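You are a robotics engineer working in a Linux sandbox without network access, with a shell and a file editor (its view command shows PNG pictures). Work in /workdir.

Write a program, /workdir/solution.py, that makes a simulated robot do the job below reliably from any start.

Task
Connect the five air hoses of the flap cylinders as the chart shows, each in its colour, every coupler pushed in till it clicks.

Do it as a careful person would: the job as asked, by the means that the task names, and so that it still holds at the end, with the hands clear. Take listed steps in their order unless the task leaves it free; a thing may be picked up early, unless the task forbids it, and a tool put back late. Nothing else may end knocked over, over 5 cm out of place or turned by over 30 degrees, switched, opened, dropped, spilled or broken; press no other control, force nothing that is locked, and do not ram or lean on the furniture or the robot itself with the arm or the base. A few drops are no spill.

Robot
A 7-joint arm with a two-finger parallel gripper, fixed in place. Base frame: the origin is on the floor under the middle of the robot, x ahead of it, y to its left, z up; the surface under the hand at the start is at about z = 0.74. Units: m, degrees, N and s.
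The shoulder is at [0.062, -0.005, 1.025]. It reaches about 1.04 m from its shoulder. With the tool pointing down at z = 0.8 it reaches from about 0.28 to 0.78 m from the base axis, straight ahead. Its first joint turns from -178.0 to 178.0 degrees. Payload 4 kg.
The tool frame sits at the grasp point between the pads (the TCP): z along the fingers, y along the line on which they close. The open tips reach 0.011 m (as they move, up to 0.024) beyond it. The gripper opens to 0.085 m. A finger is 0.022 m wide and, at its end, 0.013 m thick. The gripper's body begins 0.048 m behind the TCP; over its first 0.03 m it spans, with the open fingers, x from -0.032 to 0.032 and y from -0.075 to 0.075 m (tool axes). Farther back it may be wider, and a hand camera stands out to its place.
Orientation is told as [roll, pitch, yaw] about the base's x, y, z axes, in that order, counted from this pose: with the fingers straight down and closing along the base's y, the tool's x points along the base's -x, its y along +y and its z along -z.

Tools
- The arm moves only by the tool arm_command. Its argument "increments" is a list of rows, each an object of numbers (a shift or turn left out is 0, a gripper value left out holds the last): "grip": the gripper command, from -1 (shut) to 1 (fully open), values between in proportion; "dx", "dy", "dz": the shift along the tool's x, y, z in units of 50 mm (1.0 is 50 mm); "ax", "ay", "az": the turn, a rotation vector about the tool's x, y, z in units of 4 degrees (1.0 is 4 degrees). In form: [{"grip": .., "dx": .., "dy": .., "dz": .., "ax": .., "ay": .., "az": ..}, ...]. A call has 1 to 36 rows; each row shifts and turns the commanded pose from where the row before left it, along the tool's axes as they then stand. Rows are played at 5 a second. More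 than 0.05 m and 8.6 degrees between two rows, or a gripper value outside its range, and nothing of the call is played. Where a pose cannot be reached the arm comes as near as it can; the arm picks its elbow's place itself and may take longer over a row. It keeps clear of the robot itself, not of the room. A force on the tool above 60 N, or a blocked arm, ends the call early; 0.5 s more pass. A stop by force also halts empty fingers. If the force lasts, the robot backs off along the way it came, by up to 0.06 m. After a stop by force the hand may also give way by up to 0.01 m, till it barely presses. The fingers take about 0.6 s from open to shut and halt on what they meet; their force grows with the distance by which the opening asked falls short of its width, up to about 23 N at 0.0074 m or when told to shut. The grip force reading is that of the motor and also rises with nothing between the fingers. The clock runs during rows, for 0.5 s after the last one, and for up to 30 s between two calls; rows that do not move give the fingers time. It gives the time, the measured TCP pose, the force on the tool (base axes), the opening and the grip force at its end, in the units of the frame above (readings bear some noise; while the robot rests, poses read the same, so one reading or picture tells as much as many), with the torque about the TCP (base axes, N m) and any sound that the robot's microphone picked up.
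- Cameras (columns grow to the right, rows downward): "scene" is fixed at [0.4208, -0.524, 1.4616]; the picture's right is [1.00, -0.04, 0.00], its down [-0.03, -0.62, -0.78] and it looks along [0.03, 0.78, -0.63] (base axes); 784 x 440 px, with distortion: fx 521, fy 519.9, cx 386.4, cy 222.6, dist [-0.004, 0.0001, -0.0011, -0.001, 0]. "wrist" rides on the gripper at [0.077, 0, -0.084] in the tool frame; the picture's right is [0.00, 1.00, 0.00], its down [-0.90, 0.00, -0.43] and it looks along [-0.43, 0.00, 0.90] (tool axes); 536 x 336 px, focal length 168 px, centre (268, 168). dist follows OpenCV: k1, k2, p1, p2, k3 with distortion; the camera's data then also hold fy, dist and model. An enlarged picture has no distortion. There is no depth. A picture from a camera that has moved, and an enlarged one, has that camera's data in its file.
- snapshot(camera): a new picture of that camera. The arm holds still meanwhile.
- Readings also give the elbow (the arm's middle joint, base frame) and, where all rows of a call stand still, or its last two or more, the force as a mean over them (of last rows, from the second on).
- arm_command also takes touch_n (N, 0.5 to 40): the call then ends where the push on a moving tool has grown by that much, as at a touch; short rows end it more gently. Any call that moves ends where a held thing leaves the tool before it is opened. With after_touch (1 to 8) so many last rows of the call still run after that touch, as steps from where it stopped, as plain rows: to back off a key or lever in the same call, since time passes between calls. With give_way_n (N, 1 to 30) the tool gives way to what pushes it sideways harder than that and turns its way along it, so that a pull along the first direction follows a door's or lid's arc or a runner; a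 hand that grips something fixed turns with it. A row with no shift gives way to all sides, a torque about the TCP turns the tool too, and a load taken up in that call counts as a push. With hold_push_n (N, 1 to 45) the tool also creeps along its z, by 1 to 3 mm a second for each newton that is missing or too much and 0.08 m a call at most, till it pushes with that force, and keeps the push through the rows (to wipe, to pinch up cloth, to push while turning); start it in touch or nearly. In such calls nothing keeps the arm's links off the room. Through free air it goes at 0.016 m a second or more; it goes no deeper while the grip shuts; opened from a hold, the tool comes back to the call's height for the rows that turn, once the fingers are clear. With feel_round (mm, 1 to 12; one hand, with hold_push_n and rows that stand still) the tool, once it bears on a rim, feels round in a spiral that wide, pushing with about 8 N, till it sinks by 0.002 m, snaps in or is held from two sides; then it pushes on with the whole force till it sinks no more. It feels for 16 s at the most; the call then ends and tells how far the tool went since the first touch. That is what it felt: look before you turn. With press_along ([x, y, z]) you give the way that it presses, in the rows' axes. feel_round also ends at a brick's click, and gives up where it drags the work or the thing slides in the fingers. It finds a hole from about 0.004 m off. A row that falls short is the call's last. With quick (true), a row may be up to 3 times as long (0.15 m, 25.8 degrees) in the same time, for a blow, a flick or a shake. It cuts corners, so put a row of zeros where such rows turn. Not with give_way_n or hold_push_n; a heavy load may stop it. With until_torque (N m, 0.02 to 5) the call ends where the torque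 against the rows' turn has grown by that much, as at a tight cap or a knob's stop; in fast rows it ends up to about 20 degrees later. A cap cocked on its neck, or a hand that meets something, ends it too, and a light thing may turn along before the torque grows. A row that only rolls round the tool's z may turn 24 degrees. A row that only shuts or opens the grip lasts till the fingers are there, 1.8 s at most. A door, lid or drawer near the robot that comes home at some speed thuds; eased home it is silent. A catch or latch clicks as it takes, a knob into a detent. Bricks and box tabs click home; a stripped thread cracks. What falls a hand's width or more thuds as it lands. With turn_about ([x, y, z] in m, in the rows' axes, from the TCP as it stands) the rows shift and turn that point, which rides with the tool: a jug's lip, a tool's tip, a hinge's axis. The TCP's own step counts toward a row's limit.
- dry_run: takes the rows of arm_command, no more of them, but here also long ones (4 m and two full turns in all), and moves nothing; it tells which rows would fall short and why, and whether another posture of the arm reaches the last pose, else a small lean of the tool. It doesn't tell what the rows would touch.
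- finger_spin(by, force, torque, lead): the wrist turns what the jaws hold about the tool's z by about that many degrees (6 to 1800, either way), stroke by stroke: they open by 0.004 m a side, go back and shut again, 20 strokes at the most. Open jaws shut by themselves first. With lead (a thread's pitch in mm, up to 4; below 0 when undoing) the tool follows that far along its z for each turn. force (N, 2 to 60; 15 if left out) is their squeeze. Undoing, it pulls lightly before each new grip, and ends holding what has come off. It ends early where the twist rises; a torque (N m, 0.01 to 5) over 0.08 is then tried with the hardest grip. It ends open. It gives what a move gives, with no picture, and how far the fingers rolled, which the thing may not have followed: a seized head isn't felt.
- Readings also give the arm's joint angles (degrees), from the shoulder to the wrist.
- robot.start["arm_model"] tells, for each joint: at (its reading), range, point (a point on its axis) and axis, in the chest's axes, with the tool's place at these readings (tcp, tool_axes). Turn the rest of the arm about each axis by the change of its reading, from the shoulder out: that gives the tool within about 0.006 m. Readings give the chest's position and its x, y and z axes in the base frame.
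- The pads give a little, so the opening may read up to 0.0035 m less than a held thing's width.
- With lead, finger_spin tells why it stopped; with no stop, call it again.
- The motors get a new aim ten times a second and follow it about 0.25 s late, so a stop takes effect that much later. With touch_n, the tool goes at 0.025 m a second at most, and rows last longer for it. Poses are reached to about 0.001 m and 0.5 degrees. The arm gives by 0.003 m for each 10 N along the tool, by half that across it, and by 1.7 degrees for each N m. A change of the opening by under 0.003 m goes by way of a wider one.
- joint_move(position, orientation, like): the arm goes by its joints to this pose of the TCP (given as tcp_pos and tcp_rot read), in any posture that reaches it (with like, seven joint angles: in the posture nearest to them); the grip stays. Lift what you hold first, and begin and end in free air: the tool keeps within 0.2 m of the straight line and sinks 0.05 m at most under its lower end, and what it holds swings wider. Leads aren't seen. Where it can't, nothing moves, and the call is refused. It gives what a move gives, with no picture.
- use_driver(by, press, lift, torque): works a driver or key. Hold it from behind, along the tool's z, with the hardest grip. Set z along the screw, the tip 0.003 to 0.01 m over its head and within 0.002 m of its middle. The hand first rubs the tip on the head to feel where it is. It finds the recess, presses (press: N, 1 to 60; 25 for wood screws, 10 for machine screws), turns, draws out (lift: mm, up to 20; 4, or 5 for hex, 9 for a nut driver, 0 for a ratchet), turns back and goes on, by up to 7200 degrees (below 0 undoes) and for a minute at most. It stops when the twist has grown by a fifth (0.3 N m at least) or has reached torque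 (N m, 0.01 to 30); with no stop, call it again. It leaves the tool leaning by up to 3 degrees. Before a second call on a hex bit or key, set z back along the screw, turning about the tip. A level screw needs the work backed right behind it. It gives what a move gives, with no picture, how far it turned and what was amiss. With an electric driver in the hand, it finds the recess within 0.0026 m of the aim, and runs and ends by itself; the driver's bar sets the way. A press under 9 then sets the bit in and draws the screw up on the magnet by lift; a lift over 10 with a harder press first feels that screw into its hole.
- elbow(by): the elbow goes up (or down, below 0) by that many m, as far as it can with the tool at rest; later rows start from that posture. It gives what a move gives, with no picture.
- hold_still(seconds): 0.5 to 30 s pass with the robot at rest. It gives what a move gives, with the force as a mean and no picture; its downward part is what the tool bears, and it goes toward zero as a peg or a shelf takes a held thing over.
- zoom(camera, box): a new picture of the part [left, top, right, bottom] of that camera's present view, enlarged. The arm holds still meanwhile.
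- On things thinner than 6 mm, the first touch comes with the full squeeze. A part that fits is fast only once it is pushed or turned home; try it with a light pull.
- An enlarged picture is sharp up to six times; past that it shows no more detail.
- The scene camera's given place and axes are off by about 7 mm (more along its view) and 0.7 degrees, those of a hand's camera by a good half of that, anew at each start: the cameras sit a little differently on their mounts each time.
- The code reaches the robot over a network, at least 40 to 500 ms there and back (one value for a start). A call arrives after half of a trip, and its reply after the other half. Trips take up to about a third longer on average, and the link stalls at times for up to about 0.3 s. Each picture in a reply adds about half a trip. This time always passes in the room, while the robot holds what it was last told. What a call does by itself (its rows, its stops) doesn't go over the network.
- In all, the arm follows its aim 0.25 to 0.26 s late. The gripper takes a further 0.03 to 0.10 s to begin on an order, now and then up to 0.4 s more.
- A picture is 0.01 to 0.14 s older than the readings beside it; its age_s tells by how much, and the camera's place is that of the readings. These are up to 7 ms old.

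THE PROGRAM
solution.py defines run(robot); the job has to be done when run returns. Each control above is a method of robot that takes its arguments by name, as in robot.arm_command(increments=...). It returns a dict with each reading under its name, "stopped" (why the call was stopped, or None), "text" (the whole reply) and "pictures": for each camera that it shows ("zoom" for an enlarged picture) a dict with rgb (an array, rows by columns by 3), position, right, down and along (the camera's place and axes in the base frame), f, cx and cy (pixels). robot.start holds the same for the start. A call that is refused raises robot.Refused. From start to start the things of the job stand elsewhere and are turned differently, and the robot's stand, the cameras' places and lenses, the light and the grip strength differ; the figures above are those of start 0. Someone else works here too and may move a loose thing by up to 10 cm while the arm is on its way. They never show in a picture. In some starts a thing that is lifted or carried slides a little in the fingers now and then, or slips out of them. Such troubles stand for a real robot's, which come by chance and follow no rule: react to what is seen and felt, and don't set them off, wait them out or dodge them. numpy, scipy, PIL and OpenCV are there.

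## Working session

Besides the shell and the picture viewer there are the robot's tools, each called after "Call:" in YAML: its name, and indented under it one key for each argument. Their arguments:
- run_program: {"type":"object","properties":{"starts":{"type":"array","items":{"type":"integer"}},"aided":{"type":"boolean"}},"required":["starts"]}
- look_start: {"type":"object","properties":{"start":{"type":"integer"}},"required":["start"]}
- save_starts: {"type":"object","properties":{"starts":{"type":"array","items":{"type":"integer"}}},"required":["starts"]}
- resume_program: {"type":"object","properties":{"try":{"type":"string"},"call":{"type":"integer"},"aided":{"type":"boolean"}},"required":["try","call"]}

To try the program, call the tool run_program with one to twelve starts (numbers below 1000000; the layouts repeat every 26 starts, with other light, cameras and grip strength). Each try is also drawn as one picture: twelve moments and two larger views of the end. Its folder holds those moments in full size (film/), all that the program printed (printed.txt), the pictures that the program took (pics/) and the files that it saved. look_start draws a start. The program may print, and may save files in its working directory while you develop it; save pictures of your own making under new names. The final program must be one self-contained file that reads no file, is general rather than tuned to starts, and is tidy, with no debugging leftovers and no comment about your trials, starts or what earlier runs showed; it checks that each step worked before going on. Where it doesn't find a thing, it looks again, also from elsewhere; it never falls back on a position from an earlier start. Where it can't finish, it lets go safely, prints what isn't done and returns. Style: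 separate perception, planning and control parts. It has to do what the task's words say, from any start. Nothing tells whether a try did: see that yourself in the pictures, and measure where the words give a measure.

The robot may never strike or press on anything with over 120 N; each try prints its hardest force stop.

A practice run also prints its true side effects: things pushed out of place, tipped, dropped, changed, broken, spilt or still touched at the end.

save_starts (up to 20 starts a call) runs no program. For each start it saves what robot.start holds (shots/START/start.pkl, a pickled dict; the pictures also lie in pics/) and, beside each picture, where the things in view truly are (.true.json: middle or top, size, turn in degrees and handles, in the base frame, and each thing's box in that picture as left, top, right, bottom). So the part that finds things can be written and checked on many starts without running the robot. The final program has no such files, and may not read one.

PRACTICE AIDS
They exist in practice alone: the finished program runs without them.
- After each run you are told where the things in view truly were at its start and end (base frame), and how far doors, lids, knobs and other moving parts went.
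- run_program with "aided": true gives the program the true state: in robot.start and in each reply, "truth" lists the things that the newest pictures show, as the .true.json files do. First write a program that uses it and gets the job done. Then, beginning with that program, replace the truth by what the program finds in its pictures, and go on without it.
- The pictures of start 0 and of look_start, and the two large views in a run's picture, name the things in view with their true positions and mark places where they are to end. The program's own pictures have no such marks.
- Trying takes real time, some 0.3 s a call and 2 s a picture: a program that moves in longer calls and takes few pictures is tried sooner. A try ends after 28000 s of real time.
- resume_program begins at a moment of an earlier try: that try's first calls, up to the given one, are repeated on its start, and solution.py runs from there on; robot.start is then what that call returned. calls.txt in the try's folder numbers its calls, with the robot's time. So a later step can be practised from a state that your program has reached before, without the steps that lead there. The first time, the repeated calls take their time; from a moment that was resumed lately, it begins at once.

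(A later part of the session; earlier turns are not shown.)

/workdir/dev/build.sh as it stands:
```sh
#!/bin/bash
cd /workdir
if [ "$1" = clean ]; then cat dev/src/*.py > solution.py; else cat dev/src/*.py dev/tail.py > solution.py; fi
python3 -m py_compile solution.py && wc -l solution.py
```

```bash
cd /workdir && dev/build.sh && cat dev/tail.py && cat dev/sm.sh dev/lg.sh
```

```text
2123 solution.py


# ---- development logging ----
import pickle as _pickle, time as _time, traceback as _tb, sys as _sys
_LOG = open("log.txt", "w")
_STATE = {"n": 0, "truth": [], "clock": 0.0, "pic": 0, "step": 0}
def _log(*a):
    print(f"[{_STATE['n']} {_STATE['clock']:.0f}s]", *a, file=_LOG, flush=True)
def _r(v, n=1): return np.round(np.asarray(v, float), n).tolist()
class _Proxy:
    def __init__(self, robot):
        self._robot, self.start, self.Refused = robot, robot.start, robot.Refused
    def __getattr__(self, name):
        def call(**kw):
            try:
                r = getattr(self._robot, name)(**kw)
            except self._robot.Refused as e:
                _log("REFUSED", name, e); raise
            _STATE["n"] += 1
            _STATE["clock"] = r.get("clock", _STATE["clock"])
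            if r.get("truth"): _STATE["truth"] = r["truth"]
            opts = {k: v for k, v in kw.items() if k != "increments"}
            extra = [l[:200] for l in r["text"].splitlines() if l.startswith(("heard", "stopped")) or "short" in l or "out of reach" in l]
            if name == "joint_move":
                off = np.abs(np.array(r["joint angles"]) - kw["like"]).max()
                if off > 8: extra.append(f"OFF {_r(kw['like'], 0)}")
            if "tcp_pos" in r:
                _log("   .", name, len(kw.get("increments", [])), opts if name == "arm_command" else "", _r(r["tcp_pos"], 4), _r(r["tcp_rot"], 0), "F", _r(r["force"]), "op", r["opening"], "gf", r["grasp_force"], "j", _r(r["joint angles"], 0), r["stopped"] or "", *extra)
            else:
                _STATE["pic"] += name == "zoom"
                _log("   .", name, f"#{_STATE['pic'] - 1}" if name == "zoom" else "", *extra)
            return r
        return call
def _true_couplers():
    t = _STATE["truth"]
    t = t.get("things", t) if isinstance(t, dict) else t
    return [x for x in t if x.get("name") == "hose coupler"]
def _vs_truth(c):
    cs = _true_couplers()
    if not cs: return ""
    x = min(cs, key=lambda x: distance(x["centre"], c.middle))
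    return f"err {_r(1000 * (c.middle - np.array(x['centre'])))} tilt {x.get('tilt')}/{angle_between(c.axis, -UP):.0f}"
def _wrap(owner, name, after):
    g = owner if isinstance(owner, dict) else None
    inner = g[name] if g else getattr(owner, name)
    def outer(*a, **k):
        t0 = _time.process_time()
        try:
            r = inner(*a, **k)
        except Setback as e:
            if name == "step": _log("SETBACK", e)
            raise
        try:
            text = after(r, *a, **k)
            if text is not None: _log(name, f"cpu {_time.process_time() - t0:.1f}", text)
        except Exception: _log(name, "LOGFAIL", _tb.format_exc().splitlines()[-1])
        return r
    if g: g[name] = outer
    else: setattr(owner, name, outer)
def _hoses(rig, hs):
    return "".join(f"\n      {h.colour} n={len(h.line)} {h.ports} " + " | ".join(f"{_r(rig.to_rig(c.middle), 3)} ax {_r(c.axis @ rig.axes, 2)} {_vs_truth(c)}" for c in h.loose) for h in hs)
def _plan(rig, p):
    head = f"{p.link.colour}->{p.seating.port} hd {wrapped(p.seating.heading - rig.yaw - 90):.0f}" if isinstance(p, Plugging) else f"SHIFT {p.hose.colour} w {p.width} to {_r(rig.to_rig(p.goal.place), 2)}"
    return (f"{head} from {_r(rig.to_rig(p.grasp.coupler.middle), 3)} lean {p.grasp.lean:.0f} op {p.grasp.opening} "
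            f"tilt {angle_between(p.grasp.pose.axes[:, 2], -UP):.0f} wind {p.winding:.0f} turn {p.yaw_turn:.0f} cost {p.cost:.1f} (g {p.grasp.cost:.1f})")
def _held(h): return "None" if h is None else f"{_r(h.middle * 1000, 2)} yaw/pivot {_r(np.degrees(np.arcsin(h.axis[1:])), 1)}"
def _cal(rig, arm):
    _pickle.dump({"rig": (rig.origin, rig.yaw, rig.offsets), "mount": arm.mount, "tint": astuple(arm.tint)}, open("cal.pkl", "wb"))
    return f"{_r(rig.origin, 4)} {rig.yaw:.2f} mount {_r(arm.mount[:3] * 1000)} {_r(arm.mount[3:], 2)}"
def _survey(r, arm, bench, *a):
    _pickle.dump({"plugged": dict(bench.plugged), "mishaps": list(bench.mishaps), "pic": _STATE["pic"],
                  "hoses": [(h.colour, h.line, [(c.middle, c.axis) for c in h.loose], h.ports) for h in bench.hoses]}, open(f"bench_{_STATE['n']}.pkl", "wb"))
    return _hoses(bench.rig, r)
_G = globals()
_wrap(_G, "find_rig", lambda r, arm: _cal(r, arm))
_wrap(_G, "survey", _survey)
_wrap(_G, "step", lambda r, *a, **k: None)
_wrap(_G, "unseated", lambda r, views, bench, suspect: f"{r} " + " ".join(f"{1000 * (fit_coupler(views, bench.rig.seated(p, c)).middle - bench.rig.seated(p, c).middle)[2]:.1f}" for p, c in bench.plugged.items() if sum(v.shows(v.project(bench.rig.port(p)), 25) for v in views) > 1))
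_wrap(_G, "errands", lambda r, plans, bench, *a: f"{len(plans)} plans, errands {[round(float(e.cost), 1) for e in r]}")
_wrap(_G, "fit_held", lambda r, *a: "UNCLEAR" if r is None else None)
_wrap(Hand, "begin", lambda r, hand, ch: r and _plan(hand.bench.rig, r) + f" #{[e.plan is r for e in ch].index(True)}")
_wrap(Hand, "sight", lambda r, hand, g: f"moved {_r(1000 * (r.middle - g.coupler.middle))} {angle_between(r.axis, g.coupler.axis):.0f} deg {_vs_truth(r)}")
_wrap(Hand, "see_held", lambda r, hand, *a: _held(r) + " " + ("" if r is None else _vs_truth(r.in_base(hand.arm.pose))))
_wrap(Hand, "push", lambda r, *a: r)
_wrap(Hand, "insert", lambda r, *a: r)
_run = run
def run(robot):
    try:
        _run(_Proxy(robot))
    except Exception:
        open("crash.txt", "w").write(_tb.format_exc()); print('CRASH', _tb.format_exc().splitlines()[-1]); _log("CRASH")
#!/bin/bash
# step summary: plans, setbacks and oddities only
grep -a '^\[' /workdir/runs/$1/log.txt | grep -av 'REFUSED joint\|\. joint_move' | grep -a 'begin\|SETBACK\|REFUSED\|CRASH\|UNCLEAR\|False\|None\|short\|pop\|thud\|LOGFAIL\|errands' | sed -E 's/ cpu [0-9.]+//; s/\.0([],])/\1/g; s/ +/ /g; s/plans, errands//' | awk '/errands/ {sub(/.*errands /,""); e=e " {" $0 "}"; next} {print $0 e; e=""}' | cut -c1-${2:-190}
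#!/bin/bash
# lg.sh run from to [width]
awk -v a=$2 -v b=$3 '{ if (match($0,/^\[[0-9]+ /)) n=substr($0,2,RLENGTH-2)+0; if (n>=a && n<=b) print }' /workdir/runs/$1/log.txt | grep -a "^\[" | sed -E 's/arm_command//; s/stopped in row ([0-9]+).*/STOP\1/; s/\.0([],])/\1/g; s/\{\}//; s/row [0-9, ]+ \(row/(row/; s/ +/ /g' | cut -c1-${4:-190}
```

Call:
run_program:
  starts: [22,25,1,15,18,24,17,19,4,13,23,9]
  aided: true

```text
start 22: the program ran to its end; ended at 718 s after 301 calls; force stops 0; side effects: none; picture: runs/019_start22/film.png
truly, at the start (base frame, m): air hose middle [0.266, 0.364, 0.744]; hose coupler middle [0.144, 0.509, 0.747], turned 44.0 degrees; hose coupler middle [0.381, 0.213, 0.747], turned -143.0 degrees; air hose middle [0.301, 0.428, 0.744]; hose coupler middle [0.168, 0.563, 0.747], turned 39.0 degrees; hose coupler middle [0.427, 0.287, 0.747], turned -141.0 degrees; air hose middle [0.384, 0.411, 0.744]; hose coupler middle [0.237, 0.53, 0.747], turned 52.0 degrees; hose coupler middle [0.525, 0.285, 0.747], turned -132.0 degrees; air hose middle [0.674, 0.057, 0.744]; hose coupler middle [0.546, 0.197, 0.747], turned 37.0 degrees; hose coupler middle [0.795, -0.089, 0.747], turned -143.0 degrees; air hose middle [0.603, 0.1, 0.744]; hose coupler middle [0.481, 0.245, 0.747], turned 41.0 degrees; hose coupler middle [0.719, -0.05, 0.747], turned -143.0 degrees
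truly, at the end (base frame, m): air hose middle [0.544, 0.452, 0.894]; hose coupler middle [0.519, 0.541, 0.801], turned 83.0 degrees; hose coupler middle [0.569, 0.357, 0.801], turned -87.0 degrees; air hose middle [0.489, 0.446, 0.899]; hose coupler middle [0.438, 0.488, 0.801], turned 115.0 degrees; hose coupler middle [0.538, 0.389, 0.801], turned -115.0 degrees; air hose middle [0.431, 0.495, 0.889]; hose coupler middle [0.354, 0.573, 0.801], turned 12.0 degrees; hose coupler middle [0.507, 0.419, 0.801], turned -154.0 degrees; air hose middle [0.666, 0.26, 0.902]; hose coupler middle [0.632, 0.295, 0.801], turned 26.0 degrees; hose coupler middle [0.7, 0.226, 0.801], turned -167.0 degrees; air hose middle [0.696, 0.24, 0.876]; hose coupler middle [0.601, 0.326, 0.801], turned 84.0 degrees; hose coupler middle [0.785, 0.142, 0.801], turned -105.0 degrees
found the rig from 30 sightings of its ports
the chart shows: red hose from IN to AIR; yellow hose from C to right ROD; yellow hose from left ROD to A; blue hose from D to right REAR; blue hose from left REAR to B
a red coupler clicked into IN
a red coupler clicked into AIR
a blue coupler clicked into B
a blue coupler clicked into left REAR
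a yellow coupler clicked into left ROD
a yellow coupler clicked into A
a yellow coupler clicked into right ROD
a yellow coupler clicked into C
a blue coupler clicked into D
a blue coupler clicked into right REAR
done: all five hoses are connected

start 25: the program ran to its end; ended at 1005 s after 396 calls; force stops 0; side effects: none; picture: runs/019_start25/film.png
truly, at the start (base frame, m): air hose middle [0.224, 0.278, 0.744]; hose coupler middle [0.085, 0.407, 0.747], turned 42.0 degrees; hose coupler middle [0.377, 0.167, 0.747], turned -118.0 degrees; air hose middle [0.237, 0.337, 0.744]; hose coupler middle [0.103, 0.471, 0.747], turned 53.0 degrees; hose coupler middle [0.365, 0.197, 0.747], turned -141.0 degrees; air hose middle [0.33, 0.323, 0.744]; hose coupler middle [0.187, 0.447, 0.747], turned 50.0 degrees; hose coupler middle [0.467, 0.193, 0.747], turned -133.0 degrees; air hose middle [0.42, 0.033, 0.744]; hose coupler middle [0.283, 0.164, 0.747], turned 48.0 degrees; hose coupler middle [0.55, -0.105, 0.747], turned -139.0 degrees; air hose middle [0.693, -0.001, 0.744]; hose coupler middle [0.55, 0.123, 0.747], turned 50.0 degrees; hose coupler middle [0.83, -0.132, 0.747], turned -134.0 degrees
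truly, at the end (base frame, m): air hose middle [0.475, 0.376, 0.894]; hose coupler middle [0.499, 0.286, 0.801], turned -32.0 degrees; hose coupler middle [0.449, 0.47, 0.801], turned 108.0 degrees; air hose middle [0.416, 0.371, 0.899]; hose coupler middle [0.368, 0.417, 0.801], turned 118.0 degrees; hose coupler middle [0.467, 0.318, 0.801], turned -113.0 degrees; air hose middle [0.364, 0.428, 0.889]; hose coupler middle [0.283, 0.502, 0.801], turned -14.0 degrees; hose coupler middle [0.436, 0.348, 0.801], turned -121.0 degrees; air hose middle [0.594, 0.194, 0.902]; hose coupler middle [0.561, 0.224, 0.801], turned 45.0 degrees; hose coupler middle [0.629, 0.155, 0.801], turned -104.0 degrees; air hose middle [0.626, 0.169, 0.877]; hose coupler middle [0.53, 0.255, 0.801], turned 38.0 degrees; hose coupler middle [0.714, 0.071, 0.801], turned -94.0 degrees
found the rig from 30 sightings of its ports
the chart shows: red hose from IN to AIR; yellow hose from left ROD to A; yellow hose from C to right ROD; blue hose from left REAR to B; blue hose from D to right REAR
laid a red hose out anew
laid a red hose out anew
a red coupler clicked into IN
a red coupler clicked into AIR
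a yellow coupler clicked into left ROD
a yellow coupler clicked into A
a blue coupler clicked into B
laid a blue hose out anew
a blue coupler clicked into left REAR
a yellow coupler clicked into right ROD
a yellow coupler clicked into C
a blue coupler clicked into right REAR
a blue coupler clicked into D
done: all five hoses are connected

start 1: the program ran to its end; ended at 832 s after 357 calls; force stops 0; side effects: none; picture: runs/019_start1/film.png
truly, at the start (base frame, m): air hose middle [0.119, 0.478, 0.744]; hose coupler middle [-0.006, 0.621, 0.747], turned 46.0 degrees; hose coupler middle [0.237, 0.33, 0.747], turned -145.0 degrees; air hose middle [0.194, 0.533, 0.744]; hose coupler middle [0.091, 0.691, 0.747], turned -150.0 degrees; hose coupler middle [0.275, 0.362, 0.747], turned -160.0 degrees; air hose middle [0.286, 0.454, 0.746]; hose coupler middle [0.119, 0.537, 0.747], turned -103.0 degrees; hose coupler middle [0.423, 0.327, 0.747], turned 37.0 degrees; air hose middle [0.511, 0.164, 0.744]; hose coupler middle [0.379, 0.3, 0.747], turned 50.0 degrees; hose coupler middle [0.637, 0.022, 0.747], turned -141.0 degrees; air hose middle [0.436, 0.109, 0.744]; hose coupler middle [0.289, 0.229, 0.747], turned 51.0 degrees; hose coupler middle [0.577, -0.018, 0.747], turned -132.0 degrees
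truly, at the end (base frame, m): air hose middle [0.436, 0.486, 0.893]; hose coupler middle [0.413, 0.576, 0.801], turned 112.0 degrees; hose coupler middle [0.463, 0.392, 0.801], turned -96.0 degrees; air hose middle [0.38, 0.478, 0.899]; hose coupler middle [0.332, 0.523, 0.801], turned 123.0 degrees; hose coupler middle [0.432, 0.424, 0.801], turned -114.0 degrees; air hose middle [0.329, 0.535, 0.889]; hose coupler middle [0.247, 0.608, 0.801], turned -61.0 degrees; hose coupler middle [0.401, 0.455, 0.801], turned -83.0 degrees; air hose middle [0.567, 0.301, 0.901]; hose coupler middle [0.526, 0.331, 0.801], turned 11.0 degrees; hose coupler middle [0.594, 0.261, 0.801], turned -160.0 degrees; air hose middle [0.586, 0.27, 0.876]; hose coupler middle [0.494, 0.361, 0.801], turned 67.0 degrees; hose coupler middle [0.679, 0.177, 0.801], turned -86.0 degrees
found the rig from 33 sightings of its ports
the chart shows: red hose from IN to AIR; yellow hose from left ROD to A; yellow hose from C to right ROD; blue hose from left REAR to B; blue hose from D to right REAR
laid a red hose out anew
a red coupler clicked into IN
a red coupler clicked into AIR
a yellow coupler clicked into left ROD
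a yellow coupler clicked into A
a blue coupler clicked into B
laid a blue hose out anew
a blue coupler clicked into left REAR
a blue coupler clicked into D
a blue coupler clicked into right REAR
a yellow coupler clicked into right ROD
a yellow coupler clicked into C
done: all five hoses are connected

start 15: the program ran to its end; ended at 859 s after 340 calls; force stops 0; side effects: none; picture: runs/019_start15/film.png
truly, at the start (base frame, m): air hose middle [0.242, 0.405, 0.744]; hose coupler middle [0.104, 0.536, 0.747], turned 51.0 degrees; hose coupler middle [0.373, 0.268, 0.747], turned -137.0 degrees; air hose middle [0.226, 0.482, 0.744]; hose coupler middle [0.083, 0.606, 0.747], turned 55.0 degrees; hose coupler middle [0.363, 0.351, 0.747], turned -136.0 degrees; air hose middle [0.318, 0.471, 0.744]; hose coupler middle [0.195, 0.615, 0.747], turned 41.0 degrees; hose coupler middle [0.434, 0.321, 0.747], turned -142.0 degrees; air hose middle [0.672, 0.242, 0.775]; hose coupler middle [0.493, 0.243, 0.749], turned -94.0 degrees; hose coupler middle [0.832, 0.317, 0.749], turned 119.0 degrees; air hose middle [0.64, 0.085, 0.747]; hose coupler middle [0.507, 0.22, 0.747], turned -129.0 degrees; hose coupler middle [0.765, -0.058, 0.747], turned 36.0 degrees
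truly, at the end (base frame, m): air hose middle [0.51, 0.487, 0.893]; hose coupler middle [0.484, 0.576, 0.801], turned 90.0 degrees; hose coupler middle [0.534, 0.392, 0.801], turned -87.0 degrees; air hose middle [0.456, 0.473, 0.899]; hose coupler middle [0.404, 0.523, 0.801], turned 5.0 degrees; hose coupler middle [0.502, 0.423, 0.801], turned -172.0 degrees; air hose middle [0.399, 0.539, 0.889]; hose coupler middle [0.318, 0.608, 0.801], turned 58.0 degrees; hose coupler middle [0.472, 0.455, 0.801], turned -107.0 degrees; air hose middle [0.631, 0.289, 0.901]; hose coupler middle [0.596, 0.33, 0.801], turned -75.0 degrees; hose coupler middle [0.665, 0.261, 0.801], turned -78.0 degrees; air hose middle [0.658, 0.269, 0.875]; hose coupler middle [0.565, 0.361, 0.801], turned -61.0 degrees; hose coupler middle [0.749, 0.177, 0.801], turned 30.0 degrees
found the rig from 30 sightings of its ports
the chart shows: red hose from IN to AIR; yellow hose from left ROD to A; yellow hose from C to right ROD; blue hose from left REAR to B; blue hose from D to right REAR
a red coupler clicked into IN
a red coupler clicked into AIR
a yellow coupler clicked into A
a yellow coupler clicked into left ROD
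a blue coupler clicked into left REAR
a blue coupler clicked into B
a yellow coupler clicked into right ROD
a yellow coupler clicked into C
laid a blue hose out anew
laid a blue hose out anew
a blue coupler clicked into D
a blue coupler clicked into right REAR
done: all five hoses are connected

start 18: the program ran to its end; ended at 1159 s after 419 calls; force stops 0; side effects: none; picture: runs/019_start18/film.png
truly, at the start (base frame, m): air hose middle [0.266, 0.453, 0.746]; hose coupler middle [0.137, 0.586, 0.747], turned -126.0 degrees; hose coupler middle [0.349, 0.286, 0.747], turned -49.0 degrees; air hose middle [0.331, 0.392, 0.745]; hose coupler middle [0.221, 0.546, 0.748], turned -37.0 degrees; hose coupler middle [0.433, 0.232, 0.747], turned -149.0 degrees; air hose middle [0.31, 0.575, 0.744]; hose coupler middle [0.185, 0.717, 0.747], turned 42.0 degrees; hose coupler middle [0.428, 0.427, 0.747], turned -141.0 degrees; air hose middle [0.569, 0.178, 0.744]; hose coupler middle [0.422, 0.298, 0.747], turned 46.0 degrees; hose coupler middle [0.719, 0.063, 0.747], turned -130.0 degrees; air hose middle [0.599, 0.142, 0.746]; hose coupler middle [0.505, 0.307, 0.748], turned 26.0 degrees; hose coupler middle [0.692, -0.024, 0.748], turned -147.0 degrees
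truly, at the end (base frame, m): air hose middle [0.542, 0.526, 0.892]; hose coupler middle [0.569, 0.428, 0.801], turned 108.0 degrees; hose coupler middle [0.52, 0.612, 0.801], turned -122.0 degrees; air hose middle [0.485, 0.503, 0.9]; hose coupler middle [0.538, 0.459, 0.801], turned -116.0 degrees; hose coupler middle [0.438, 0.558, 0.801], turned 77.0 degrees; air hose middle [0.438, 0.571, 0.888]; hose coupler middle [0.354, 0.644, 0.801], turned 3.0 degrees; hose coupler middle [0.507, 0.49, 0.801], turned -136.0 degrees; air hose middle [0.663, 0.327, 0.901]; hose coupler middle [0.631, 0.366, 0.801], turned 27.0 degrees; hose coupler middle [0.7, 0.297, 0.801], turned 158.0 degrees; air hose middle [0.694, 0.306, 0.873]; hose coupler middle [0.601, 0.396, 0.801], turned -108.0 degrees; hose coupler middle [0.784, 0.212, 0.801], turned 139.0 degrees
found the rig from 32 sightings of its ports
the chart shows: red hose from IN to AIR; yellow hose from left ROD to A; yellow hose from C to right ROD; blue hose from left REAR to B; blue hose from D to right REAR
laid a red hose out anew
a red coupler clicked into IN
the coupler didn't go into AIR
a red coupler clicked into AIR
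a yellow coupler clicked into left ROD
a yellow coupler clicked into A
laid a blue hose out anew
laid a blue hose out anew
a blue coupler clicked into B
a blue coupler clicked into left REAR
a yellow coupler clicked into right ROD
a yellow coupler clicked into C
a blue coupler clicked into D
a blue coupler clicked into right REAR
done: all five hoses are connected

start 24: the program ran to its end; ended at 1041 s after 429 calls; force stops 0; side effects: none; picture: runs/019_start24/film.png
truly, at the start (base frame, m): air hose middle [0.144, 0.348, 0.744]; hose coupler middle [-0.012, 0.456, 0.747], turned 59.0 degrees; hose coupler middle [0.294, 0.232, 0.747], turned -128.0 degrees; air hose middle [0.231, 0.434, 0.744]; hose coupler middle [0.124, 0.591, 0.747], turned 63.0 degrees; hose coupler middle [0.33, 0.273, 0.747], turned -153.0 degrees; air hose middle [0.268, 0.348, 0.744]; hose coupler middle [0.164, 0.506, 0.747], turned 36.0 degrees; hose coupler middle [0.365, 0.185, 0.747], turned -149.0 degrees; air hose middle [0.655, -0.12, 0.743]; hose coupler middle [0.545, -0.25, 0.688], turned 42.0 degrees; hose coupler middle [0.801, -0.004, 0.748], turned 78.0 degrees; air hose middle [0.578, -0.005, 0.749]; hose coupler middle [0.441, 0.126, 0.747], turned -131.0 degrees; hose coupler middle [0.719, -0.131, 0.747], turned 50.0 degrees
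truly, at the end (base frame, m): air hose middle [0.472, 0.381, 0.894]; hose coupler middle [0.449, 0.47, 0.801], turned 109.0 degrees; hose coupler middle [0.498, 0.287, 0.801], turned -85.0 degrees; air hose middle [0.416, 0.372, 0.899]; hose coupler middle [0.368, 0.417, 0.801], turned 107.0 degrees; hose coupler middle [0.467, 0.317, 0.801], turned -116.0 degrees; air hose middle [0.359, 0.43, 0.888]; hose coupler middle [0.283, 0.502, 0.801], turned 120.0 degrees; hose coupler middle [0.436, 0.349, 0.801], turned -101.0 degrees; air hose middle [0.594, 0.187, 0.901]; hose coupler middle [0.561, 0.224, 0.801], turned 49.0 degrees; hose coupler middle [0.629, 0.155, 0.801], turned -163.0 degrees; air hose middle [0.624, 0.167, 0.875]; hose coupler middle [0.53, 0.255, 0.802], turned -140.0 degrees; hose coupler middle [0.714, 0.071, 0.801], turned -27.0 degrees
found the rig from 27 sightings of its ports
the chart shows: red hose from IN to AIR; yellow hose from C to right ROD; yellow hose from left ROD to A; blue hose from D to right REAR; blue hose from left REAR to B
a red coupler clicked into IN
laid a red hose out anew
a red coupler clicked into AIR
a yellow coupler clicked into A
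laid a yellow hose out anew
a yellow coupler clicked into left ROD
a blue coupler clicked into B
laid a blue hose out anew
a blue coupler clicked into left REAR
laid a blue hose out anew
a yellow coupler clicked into C
laid a yellow hose out anew
a yellow coupler clicked into right ROD
a blue coupler clicked into D
a blue coupler clicked into right REAR
done: all five hoses are connected

start 17: the program ran to its end; ended at 746 s after 319 calls; force stops 0; side effects: none; picture: runs/019_start17/film.png
truly, at the start (base frame, m): air hose middle [0.243, 0.225, 0.744]; hose coupler middle [0.101, 0.349, 0.747], turned 53.0 degrees; hose coupler middle [0.379, 0.092, 0.747], turned -135.0 degrees; air hose middle [0.419, 0.264, 0.744]; hose coupler middle [0.283, 0.396, 0.747], turned 89.0 degrees; hose coupler middle [0.549, 0.126, 0.747], turned -152.0 degrees; air hose middle [0.302, 0.336, 0.744]; hose coupler middle [0.19, 0.489, 0.747], turned 42.0 degrees; hose coupler middle [0.408, 0.179, 0.747], turned -152.0 degrees; air hose middle [0.638, 0.02, 0.744]; hose coupler middle [0.489, 0.137, 0.747], turned 141.0 degrees; hose coupler middle [0.786, -0.1, 0.747], turned -134.0 degrees; air hose middle [0.62, -0.035, 0.744]; hose coupler middle [0.466, 0.075, 0.747], turned 51.0 degrees; hose coupler middle [0.784, -0.131, 0.747], turned -114.0 degrees
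truly, at the end (base frame, m): air hose middle [0.544, 0.31, 0.894]; hose coupler middle [0.519, 0.399, 0.801], turned 85.0 degrees; hose coupler middle [0.569, 0.216, 0.801], turned -89.0 degrees; air hose middle [0.486, 0.299, 0.899]; hose coupler middle [0.438, 0.346, 0.801], turned 100.0 degrees; hose coupler middle [0.538, 0.247, 0.801], turned -117.0 degrees; air hose middle [0.429, 0.357, 0.889]; hose coupler middle [0.353, 0.431, 0.801], turned 102.0 degrees; hose coupler middle [0.507, 0.278, 0.801], turned -112.0 degrees; air hose middle [0.671, 0.124, 0.902]; hose coupler middle [0.632, 0.154, 0.801], turned 19.0 degrees; hose coupler middle [0.7, 0.084, 0.801], turned -117.0 degrees; air hose middle [0.691, 0.093, 0.877]; hose coupler middle [0.6, 0.184, 0.801], turned 82.0 degrees; hose coupler middle [0.784, 0.0, 0.801], turned -110.0 degrees
found the rig from 29 sightings of its ports
the chart shows: red hose from IN to AIR; yellow hose from C to right ROD; yellow hose from left ROD to A; blue hose from D to right REAR; blue hose from left REAR to B
a red coupler clicked into IN
a red coupler clicked into AIR
a yellow coupler clicked into A
a yellow coupler clicked into left ROD
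laid a blue hose out anew
a blue coupler clicked into B
a blue coupler clicked into left REAR
a blue coupler clicked into D
a blue coupler clicked into right REAR
a yellow coupler clicked into right ROD
a yellow coupler clicked into C
done: all five hoses are connected

start 19: the program ran to its end; ended at 759 s after 331 calls; force stops 0; side effects: none; picture: runs/019_start19/film.png
truly, at the start (base frame, m): air hose middle [0.134, 0.487, 0.744]; hose coupler middle [0.019, 0.637, 0.747], turned 57.0 degrees; hose coupler middle [0.229, 0.324, 0.747], turned -159.0 degrees; air hose middle [0.207, 0.425, 0.746]; hose coupler middle [0.053, 0.535, 0.747], turned -120.0 degrees; hose coupler middle [0.35, 0.3, 0.747], turned 45.0 degrees; air hose middle [0.263, 0.484, 0.744]; hose coupler middle [0.129, 0.618, 0.747], turned 46.0 degrees; hose coupler middle [0.391, 0.344, 0.747], turned -138.0 degrees; air hose middle [0.603, 0.127, 0.744]; hose coupler middle [0.476, 0.268, 0.747], turned 48.0 degrees; hose coupler middle [0.722, -0.021, 0.747], turned -143.0 degrees; air hose middle [0.536, 0.058, 0.744]; hose coupler middle [0.373, 0.155, 0.747], turned 60.0 degrees; hose coupler middle [0.694, -0.047, 0.747], turned -123.0 degrees; hose chart middle [0.666, 0.572, 0.873], turned -44.0 degrees
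truly, at the end (base frame, m): air hose middle [0.436, 0.486, 0.893]; hose coupler middle [0.414, 0.576, 0.801], turned 122.0 degrees; hose coupler middle [0.463, 0.392, 0.801], turned -96.0 degrees; air hose middle [0.39, 0.477, 0.899]; hose coupler middle [0.332, 0.523, 0.801], turned -75.0 degrees; hose coupler middle [0.432, 0.423, 0.801], turned -122.0 degrees; air hose middle [0.329, 0.534, 0.889]; hose coupler middle [0.248, 0.608, 0.801], turned -22.0 degrees; hose coupler middle [0.401, 0.455, 0.801], turned -113.0 degrees; air hose middle [0.563, 0.305, 0.901]; hose coupler middle [0.525, 0.33, 0.801], turned 56.0 degrees; hose coupler middle [0.594, 0.262, 0.801], turned -98.0 degrees; air hose middle [0.587, 0.269, 0.877]; hose coupler middle [0.494, 0.361, 0.801], turned 25.0 degrees; hose coupler middle [0.678, 0.177, 0.801], turned -174.0 degrees
found the rig from 30 sightings of its ports
the chart shows: red hose from IN to AIR; yellow hose from left ROD to A; yellow hose from C to right ROD; blue hose from left REAR to B; blue hose from D to right REAR
a red coupler clicked into IN
a red coupler clicked into AIR
a blue coupler clicked into left REAR
a blue coupler clicked into B
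laid a yellow hose out anew
a yellow coupler clicked into left ROD
a yellow coupler clicked into A
a blue coupler clicked into right REAR
a blue coupler clicked into D
a yellow coupler clicked into C
a yellow coupler clicked into right ROD
done: all five hoses are connected

start 4: the program ran to its end; ended at 807 s after 332 calls; force stops 0; side effects: none; picture: runs/019_start4/film.png
truly, at the start (base frame, m): air hose middle [0.149, 0.39, 0.744]; hose coupler middle [0.016, 0.524, 0.747], turned 49.0 degrees; hose coupler middle [0.276, 0.248, 0.747], turned -139.0 degrees; air hose middle [0.16, 0.496, 0.744]; hose coupler middle [0.023, 0.627, 0.747], turned 51.0 degrees; hose coupler middle [0.29, 0.358, 0.747], turned -140.0 degrees; air hose middle [0.326, 0.401, 0.744]; hose coupler middle [0.181, 0.524, 0.747], turned 50.0 degrees; hose coupler middle [0.464, 0.272, 0.747], turned -133.0 degrees; air hose middle [0.571, 0.126, 0.749]; hose coupler middle [0.505, 0.298, 0.753], turned -163.0 degrees; hose coupler middle [0.691, -0.016, 0.747], turned 43.0 degrees; air hose middle [0.502, 0.179, 0.744]; hose coupler middle [0.354, 0.297, 0.747], turned 47.0 degrees; hose coupler middle [0.644, 0.054, 0.747], turned -131.0 degrees
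truly, at the end (base frame, m): air hose middle [0.438, 0.487, 0.893]; hose coupler middle [0.414, 0.576, 0.801], turned 97.0 degrees; hose coupler middle [0.463, 0.392, 0.801], turned -88.0 degrees; air hose middle [0.388, 0.477, 0.899]; hose coupler middle [0.333, 0.523, 0.801], turned -17.0 degrees; hose coupler middle [0.432, 0.423, 0.801], turned -150.0 degrees; air hose middle [0.329, 0.534, 0.889]; hose coupler middle [0.247, 0.608, 0.801], turned -3.0 degrees; hose coupler middle [0.401, 0.455, 0.801], turned -125.0 degrees; air hose middle [0.562, 0.296, 0.902]; hose coupler middle [0.525, 0.33, 0.801], turned -72.0 degrees; hose coupler middle [0.594, 0.262, 0.801], turned 12.0 degrees; air hose middle [0.591, 0.272, 0.877]; hose coupler middle [0.495, 0.361, 0.801], turned 32.0 degrees; hose coupler middle [0.679, 0.177, 0.801], turned -157.0 degrees
found the rig from 31 sightings of its ports
the chart shows: red hose from IN to AIR; yellow hose from C to right ROD; yellow hose from left ROD to A; blue hose from D to right REAR; blue hose from left REAR to B
a red coupler clicked into IN
a red coupler clicked into AIR
a blue coupler clicked into left REAR
a blue coupler clicked into B
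a yellow coupler clicked into left ROD
a yellow coupler clicked into A
a yellow coupler clicked into C
a yellow coupler clicked into right ROD
laid a blue hose out anew
a blue coupler clicked into right REAR
a blue coupler clicked into D
done: all five hoses are connected

start 13: the program ran to its end; ended at 782 s after 318 calls; force stops 0; side effects: none; picture: runs/019_start13/film.png
truly, at the start (base frame, m): air hose middle [0.223, 0.487, 0.744]; hose coupler middle [0.081, 0.613, 0.747], turned 48.0 degrees; hose coupler middle [0.358, 0.354, 0.747], turned -134.0 degrees; air hose middle [0.368, 0.497, 0.746]; hose coupler middle [0.205, 0.59, 0.747], turned -26.0 degrees; hose coupler middle [0.503, 0.367, 0.747], turned 42.0 degrees; air hose middle [0.275, 0.564, 0.744]; hose coupler middle [0.141, 0.687, 0.747], turned -135.0 degrees; hose coupler middle [0.339, 0.395, 0.75], turned 101.0 degrees; air hose middle [0.524, 0.281, 0.744]; hose coupler middle [0.386, 0.41, 0.747], turned -155.0 degrees; hose coupler middle [0.654, 0.143, 0.747], turned -141.0 degrees; air hose middle [0.628, 0.128, 0.744]; hose coupler middle [0.478, 0.243, 0.747], turned 52.0 degrees; hose coupler middle [0.773, 0.006, 0.747], turned -131.0 degrees
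truly, at the end (base frame, m): air hose middle [0.512, 0.559, 0.893]; hose coupler middle [0.485, 0.647, 0.801], turned 67.0 degrees; hose coupler middle [0.534, 0.463, 0.801], turned -91.0 degrees; air hose middle [0.461, 0.55, 0.899]; hose coupler middle [0.404, 0.594, 0.801], turned 5.0 degrees; hose coupler middle [0.503, 0.495, 0.801], turned -136.0 degrees; air hose middle [0.398, 0.604, 0.889]; hose coupler middle [0.318, 0.679, 0.801], turned 2.0 degrees; hose coupler middle [0.471, 0.525, 0.801], turned -157.0 degrees; air hose middle [0.627, 0.37, 0.901]; hose coupler middle [0.596, 0.401, 0.801], turned 120.0 degrees; hose coupler middle [0.665, 0.333, 0.801], turned -105.0 degrees; air hose middle [0.663, 0.348, 0.877]; hose coupler middle [0.565, 0.432, 0.801], turned 57.0 degrees; hose coupler middle [0.749, 0.248, 0.802], turned -99.0 degrees
found the rig from 30 sightings of its ports
the chart shows: red hose from IN to AIR; yellow hose from left ROD to A; yellow hose from C to right ROD; blue hose from left REAR to B; blue hose from D to right REAR
a red coupler clicked into IN
a red coupler clicked into AIR
a blue coupler clicked into left REAR
a blue coupler clicked into B
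a yellow coupler clicked into left ROD
a yellow coupler clicked into A
a yellow coupler clicked into right ROD
a yellow coupler clicked into C
a blue coupler clicked into right REAR
a blue coupler clicked into D
done: all five hoses are connected

start 23: the program ran to its end; ended at 1136 s after 447 calls; force stops 0; side effects: none; picture: runs/019_start23/film.png
truly, at the start (base frame, m): air hose middle [0.297, 0.547, 0.772]; hose coupler middle [0.13, 0.629, 0.747], turned -121.0 degrees; hose coupler middle [0.474, 0.502, 0.771], turned 93.0 degrees; air hose middle [0.323, 0.315, 0.744]; hose coupler middle [0.205, 0.463, 0.747], turned 34.0 degrees; hose coupler middle [0.449, 0.173, 0.747], turned -135.0 degrees; air hose middle [0.39, 0.385, 0.744]; hose coupler middle [0.26, 0.523, 0.747], turned 52.0 degrees; hose coupler middle [0.515, 0.242, 0.747], turned -144.0 degrees; air hose middle [0.623, 0.091, 0.744]; hose coupler middle [0.484, 0.221, 0.747], turned 53.0 degrees; hose coupler middle [0.755, -0.044, 0.747], turned -138.0 degrees; air hose middle [0.785, 0.019, 0.744]; hose coupler middle [0.653, 0.155, 0.747], turned 45.0 degrees; hose coupler middle [0.911, -0.123, 0.747], turned -138.0 degrees
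truly, at the end (base frame, m): air hose middle [0.683, 0.356, 0.865]; hose coupler middle [0.604, 0.321, 0.802], turned -161.0 degrees; hose coupler middle [0.795, 0.399, 0.758], turned -127.0 degrees; air hose middle [0.522, 0.406, 0.899]; hose coupler middle [0.473, 0.452, 0.801], turned 92.0 degrees; hose coupler middle [0.573, 0.353, 0.801], turned -121.0 degrees; air hose middle [0.469, 0.462, 0.889]; hose coupler middle [0.389, 0.537, 0.801], turned 8.0 degrees; hose coupler middle [0.542, 0.384, 0.801], turned -162.0 degrees; air hose middle [0.703, 0.234, 0.901]; hose coupler middle [0.666, 0.259, 0.801], turned 58.0 degrees; hose coupler middle [0.736, 0.191, 0.801], turned -93.0 degrees; air hose middle [0.727, 0.198, 0.877]; hose coupler middle [0.636, 0.29, 0.801], turned 51.0 degrees; hose coupler middle [0.82, 0.106, 0.801], turned -120.0 degrees
found the rig from 31 sightings of its ports
the chart shows: red hose from IN to AIR; yellow hose from left ROD to A; yellow hose from C to right ROD; blue hose from left REAR to B; blue hose from D to right REAR
laid a red hose out anew
laid a red hose out anew
a red coupler clicked into IN
laid a red hose out anew
laid a red hose out anew
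no way to take the red hose from IN to AIR
a yellow coupler clicked into left ROD
a yellow coupler clicked into A
a blue coupler clicked into B
a blue coupler clicked into left REAR
a blue coupler clicked into right REAR
a blue coupler clicked into D
a yellow coupler clicked into right ROD
a yellow coupler clicked into C
no way to take the red hose from IN to AIR
no way to take the red hose from IN to AIR
no way to take the red hose from IN to AIR
no way to take the red hose from IN to AIR
not done: red hose from IN to AIR

start 9: the program ran to its end; ended at 851 s after 318 calls; force stops 0; side effects: none; picture: runs/019_start9/film.png
truly, at the start (base frame, m): air hose middle [0.266, 0.353, 0.744]; hose coupler middle [0.124, 0.479, 0.747], turned 52.0 degrees; hose coupler middle [0.402, 0.22, 0.747], turned -135.0 degrees; air hose middle [0.37, 0.44, 0.744]; hose coupler middle [0.254, 0.586, 0.747], turned -143.0 degrees; hose coupler middle [0.443, 0.268, 0.747], turned 162.0 degrees; air hose middle [0.315, 0.401, 0.746]; hose coupler middle [0.164, 0.514, 0.747], turned -124.0 degrees; hose coupler middle [0.479, 0.304, 0.747], turned 56.0 degrees; air hose middle [0.635, 0.045, 0.744]; hose coupler middle [0.547, 0.213, 0.747], turned -157.0 degrees; hose coupler middle [0.726, -0.121, 0.747], turned -149.0 degrees; air hose middle [0.683, 0.068, 0.748]; hose coupler middle [0.504, 0.117, 0.747], turned 81.0 degrees; hose coupler middle [0.833, -0.04, 0.747], turned -135.0 degrees
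truly, at the end (base frame, m): air hose middle [0.578, 0.416, 0.894]; hose coupler middle [0.555, 0.505, 0.801], turned 98.0 degrees; hose coupler middle [0.605, 0.322, 0.801], turned -88.0 degrees; air hose middle [0.523, 0.408, 0.899]; hose coupler middle [0.473, 0.453, 0.801], turned 57.0 degrees; hose coupler middle [0.574, 0.353, 0.801], turned -125.0 degrees; air hose middle [0.469, 0.463, 0.888]; hose coupler middle [0.389, 0.538, 0.801], turned -31.0 degrees; hose coupler middle [0.542, 0.384, 0.801], turned 54.0 degrees; air hose middle [0.697, 0.226, 0.901]; hose coupler middle [0.667, 0.26, 0.801], turned 77.0 degrees; hose coupler middle [0.736, 0.191, 0.801], turned -109.0 degrees; air hose middle [0.73, 0.201, 0.875]; hose coupler middle [0.636, 0.29, 0.801], turned -174.0 degrees; hose coupler middle [0.82, 0.106, 0.801], turned -164.0 degrees
found the rig from 29 sightings of its ports
the chart shows: red hose from IN to AIR; yellow hose from left ROD to A; yellow hose from C to right ROD; blue hose from left REAR to B; blue hose from D to right REAR
a red coupler clicked into IN
a red coupler clicked into AIR
a yellow coupler clicked into A
a yellow coupler clicked into left ROD
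a blue coupler clicked into B
a blue coupler clicked into left REAR
a yellow coupler clicked into right ROD
a yellow coupler clicked into C
a blue coupler clicked into right REAR
a blue coupler clicked into D
done: all five hoses are connected
```

```bash
cd /workdir && for s in 22 25 1 15 18 24 17 19 4 13 23 9; do echo -n "$s: refused $(grep -ac REFUSED runs/019_start$s/log.txt) reach $(grep -ac 'out of reach' runs/019_start$s/log.txt) OFF $(grep -ac ' OFF ' runs/019_start$s/log.txt); "; done; echo; dev/sm.sh 019_start23 220
```

```text
22: refused 0 reach 0 OFF 4; 25: refused 12 reach 0 OFF 2; 1: refused 6 reach 0 OFF 4; 15: refused 0 reach 0 OFF 4; 18: refused 6 reach 0 OFF 1; 24: refused 6 reach 0 OFF 4; 17: refused 2 reach 0 OFF 0; 19: refused 4 reach 0 OFF 5; 4: refused 0 reach 0 OFF 4; 13: refused 0 reach 0 OFF 10; 23: refused 0 reach 0 OFF 2; 9: refused 0 reach 0 OFF 1; 
[25 83s] begin SHIFT red w 0.006 to [-0.21, -0.16, -0.01] from [-0.28, -0.012, 0.005] lean 25 op 0.032 tilt 31 wind 101 turn -29 cost 1.0 (g 0.0) #0 {120  [9.3, 9.6, 11.7]} {206  [1, 1.2, 1.4]}
[44 127s] begin SHIFT red w 0.006 to [-0.39, -0.14, -0.02] from [-0.507, -0.106, -0.04] lean 25 op 0.032 tilt 20 wind 256 turn 19 cost 4.4 (g 0.0) #0 {120  [9.3, 9.6, 11.7]} {117  [4.4, 4.5, 4.5]}
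[61 183s] begin red->IN hd -20 from [-0.441, -0.17, -0.042] lean 45 op 0.024 tilt 45 wind 299 turn 32 cost 8.9 (g 0.5) #0 {120  [9.3, 9.5, 12.2]}
[99 272s] begin SHIFT red w 0.006 to [-0.1, -0.03, 0.1] from [0.025, 0.098, 0.128] lean 25 op 0.032 tilt 17 wind 198 turn 119 cost 8.0 (g 0.5) #0 {0  []} {1  [8.1]}
[123 336s] begin SHIFT red w 0.006 to [0.08, -0.11, 0.12] from [0.045, 0.066, 0.132] lean 25 op 0.032 tilt 14 wind 177 turn -112 cost 6.5 (g 0.0) #0 {0  []} {3  [6.5]}
[142 385s] SETBACK no way to take the red hose from IN to AIR {0  []} {0  []}
[152 419s] begin yellow->left ROD hd -40 from [-0.387, -0.101, -0.042] lean 45 op 0.032 tilt 45 wind 267 turn 54 cost 1.2 (g 0.1) #0 {576  [1.4, 1.7, 3.8]}
[179 482s] begin yellow->A hd 20 from [-0.078, -0.082, -0.03] lean 45 op 0.032 tilt 6 wind 57 turn -30 cost 0.2 (g 0.0) #0 {373  [0.3, 0.7, 0.7]}
[207 545s] begin blue->B hd 20 from [-0.005, -0.215, -0.042] lean 38 op 0.032 tilt 38 wind 84 turn -72 cost 2.9 (g 0.1) #0 {171  [3, 4.5, 4.6]}
[234 603s] begin blue->left REAR hd -20 from [-0.277, -0.092, -0.032] lean 45 op 0.032 tilt 13 wind 304 turn 29 cost 0.2 (g 0.0) #0 {334  [0.3, 0.4, 2.1]}
[263 668s] begin blue->right REAR hd 40 from [0.365, -0.153, -0.042] lean 45 op 0.032 tilt 45 wind 122 turn -50 cost 2.1 (g 0.1) #0 {361  [2.1, 2.2, 2.4]}
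[291 728s] begin blue->D hd -10 from [-0.021, -0.137, -0.032] lean 45 op 0.032 tilt 34 wind 23 turn 4 cost 0.1 (g 0.0) #0 {346  [0.5, 1, 1.1]}
[319 784s] begin yellow->right ROD hd 20 from [0.532, -0.099, -0.042] lean 52 op 0.032 tilt 52 wind 122 turn -63 cost 2.2 (g 0.4) #0 {75  [2.3, 3.1, 5.8]}
[345 849s] begin yellow->C hd 0 from [0.076, -0.056, -0.031] lean 45 op 0.032 tilt 34 wind 23 turn 17 cost 0.3 (g 0.1) #0 {147  [0.8, 2.3, 2.9]}
[387 949s] SETBACK no way to take the red hose from IN to AIR {0  []} {0  []}
[399 991s] SETBACK no way to take the red hose from IN to AIR {0  []} {0  []}
[411 1033s] SETBACK no way to take the red hose from IN to AIR {0  []} {0  []}
[423 1076s] SETBACK no way to take the red hose from IN to AIR {0  []} {0  []}
```

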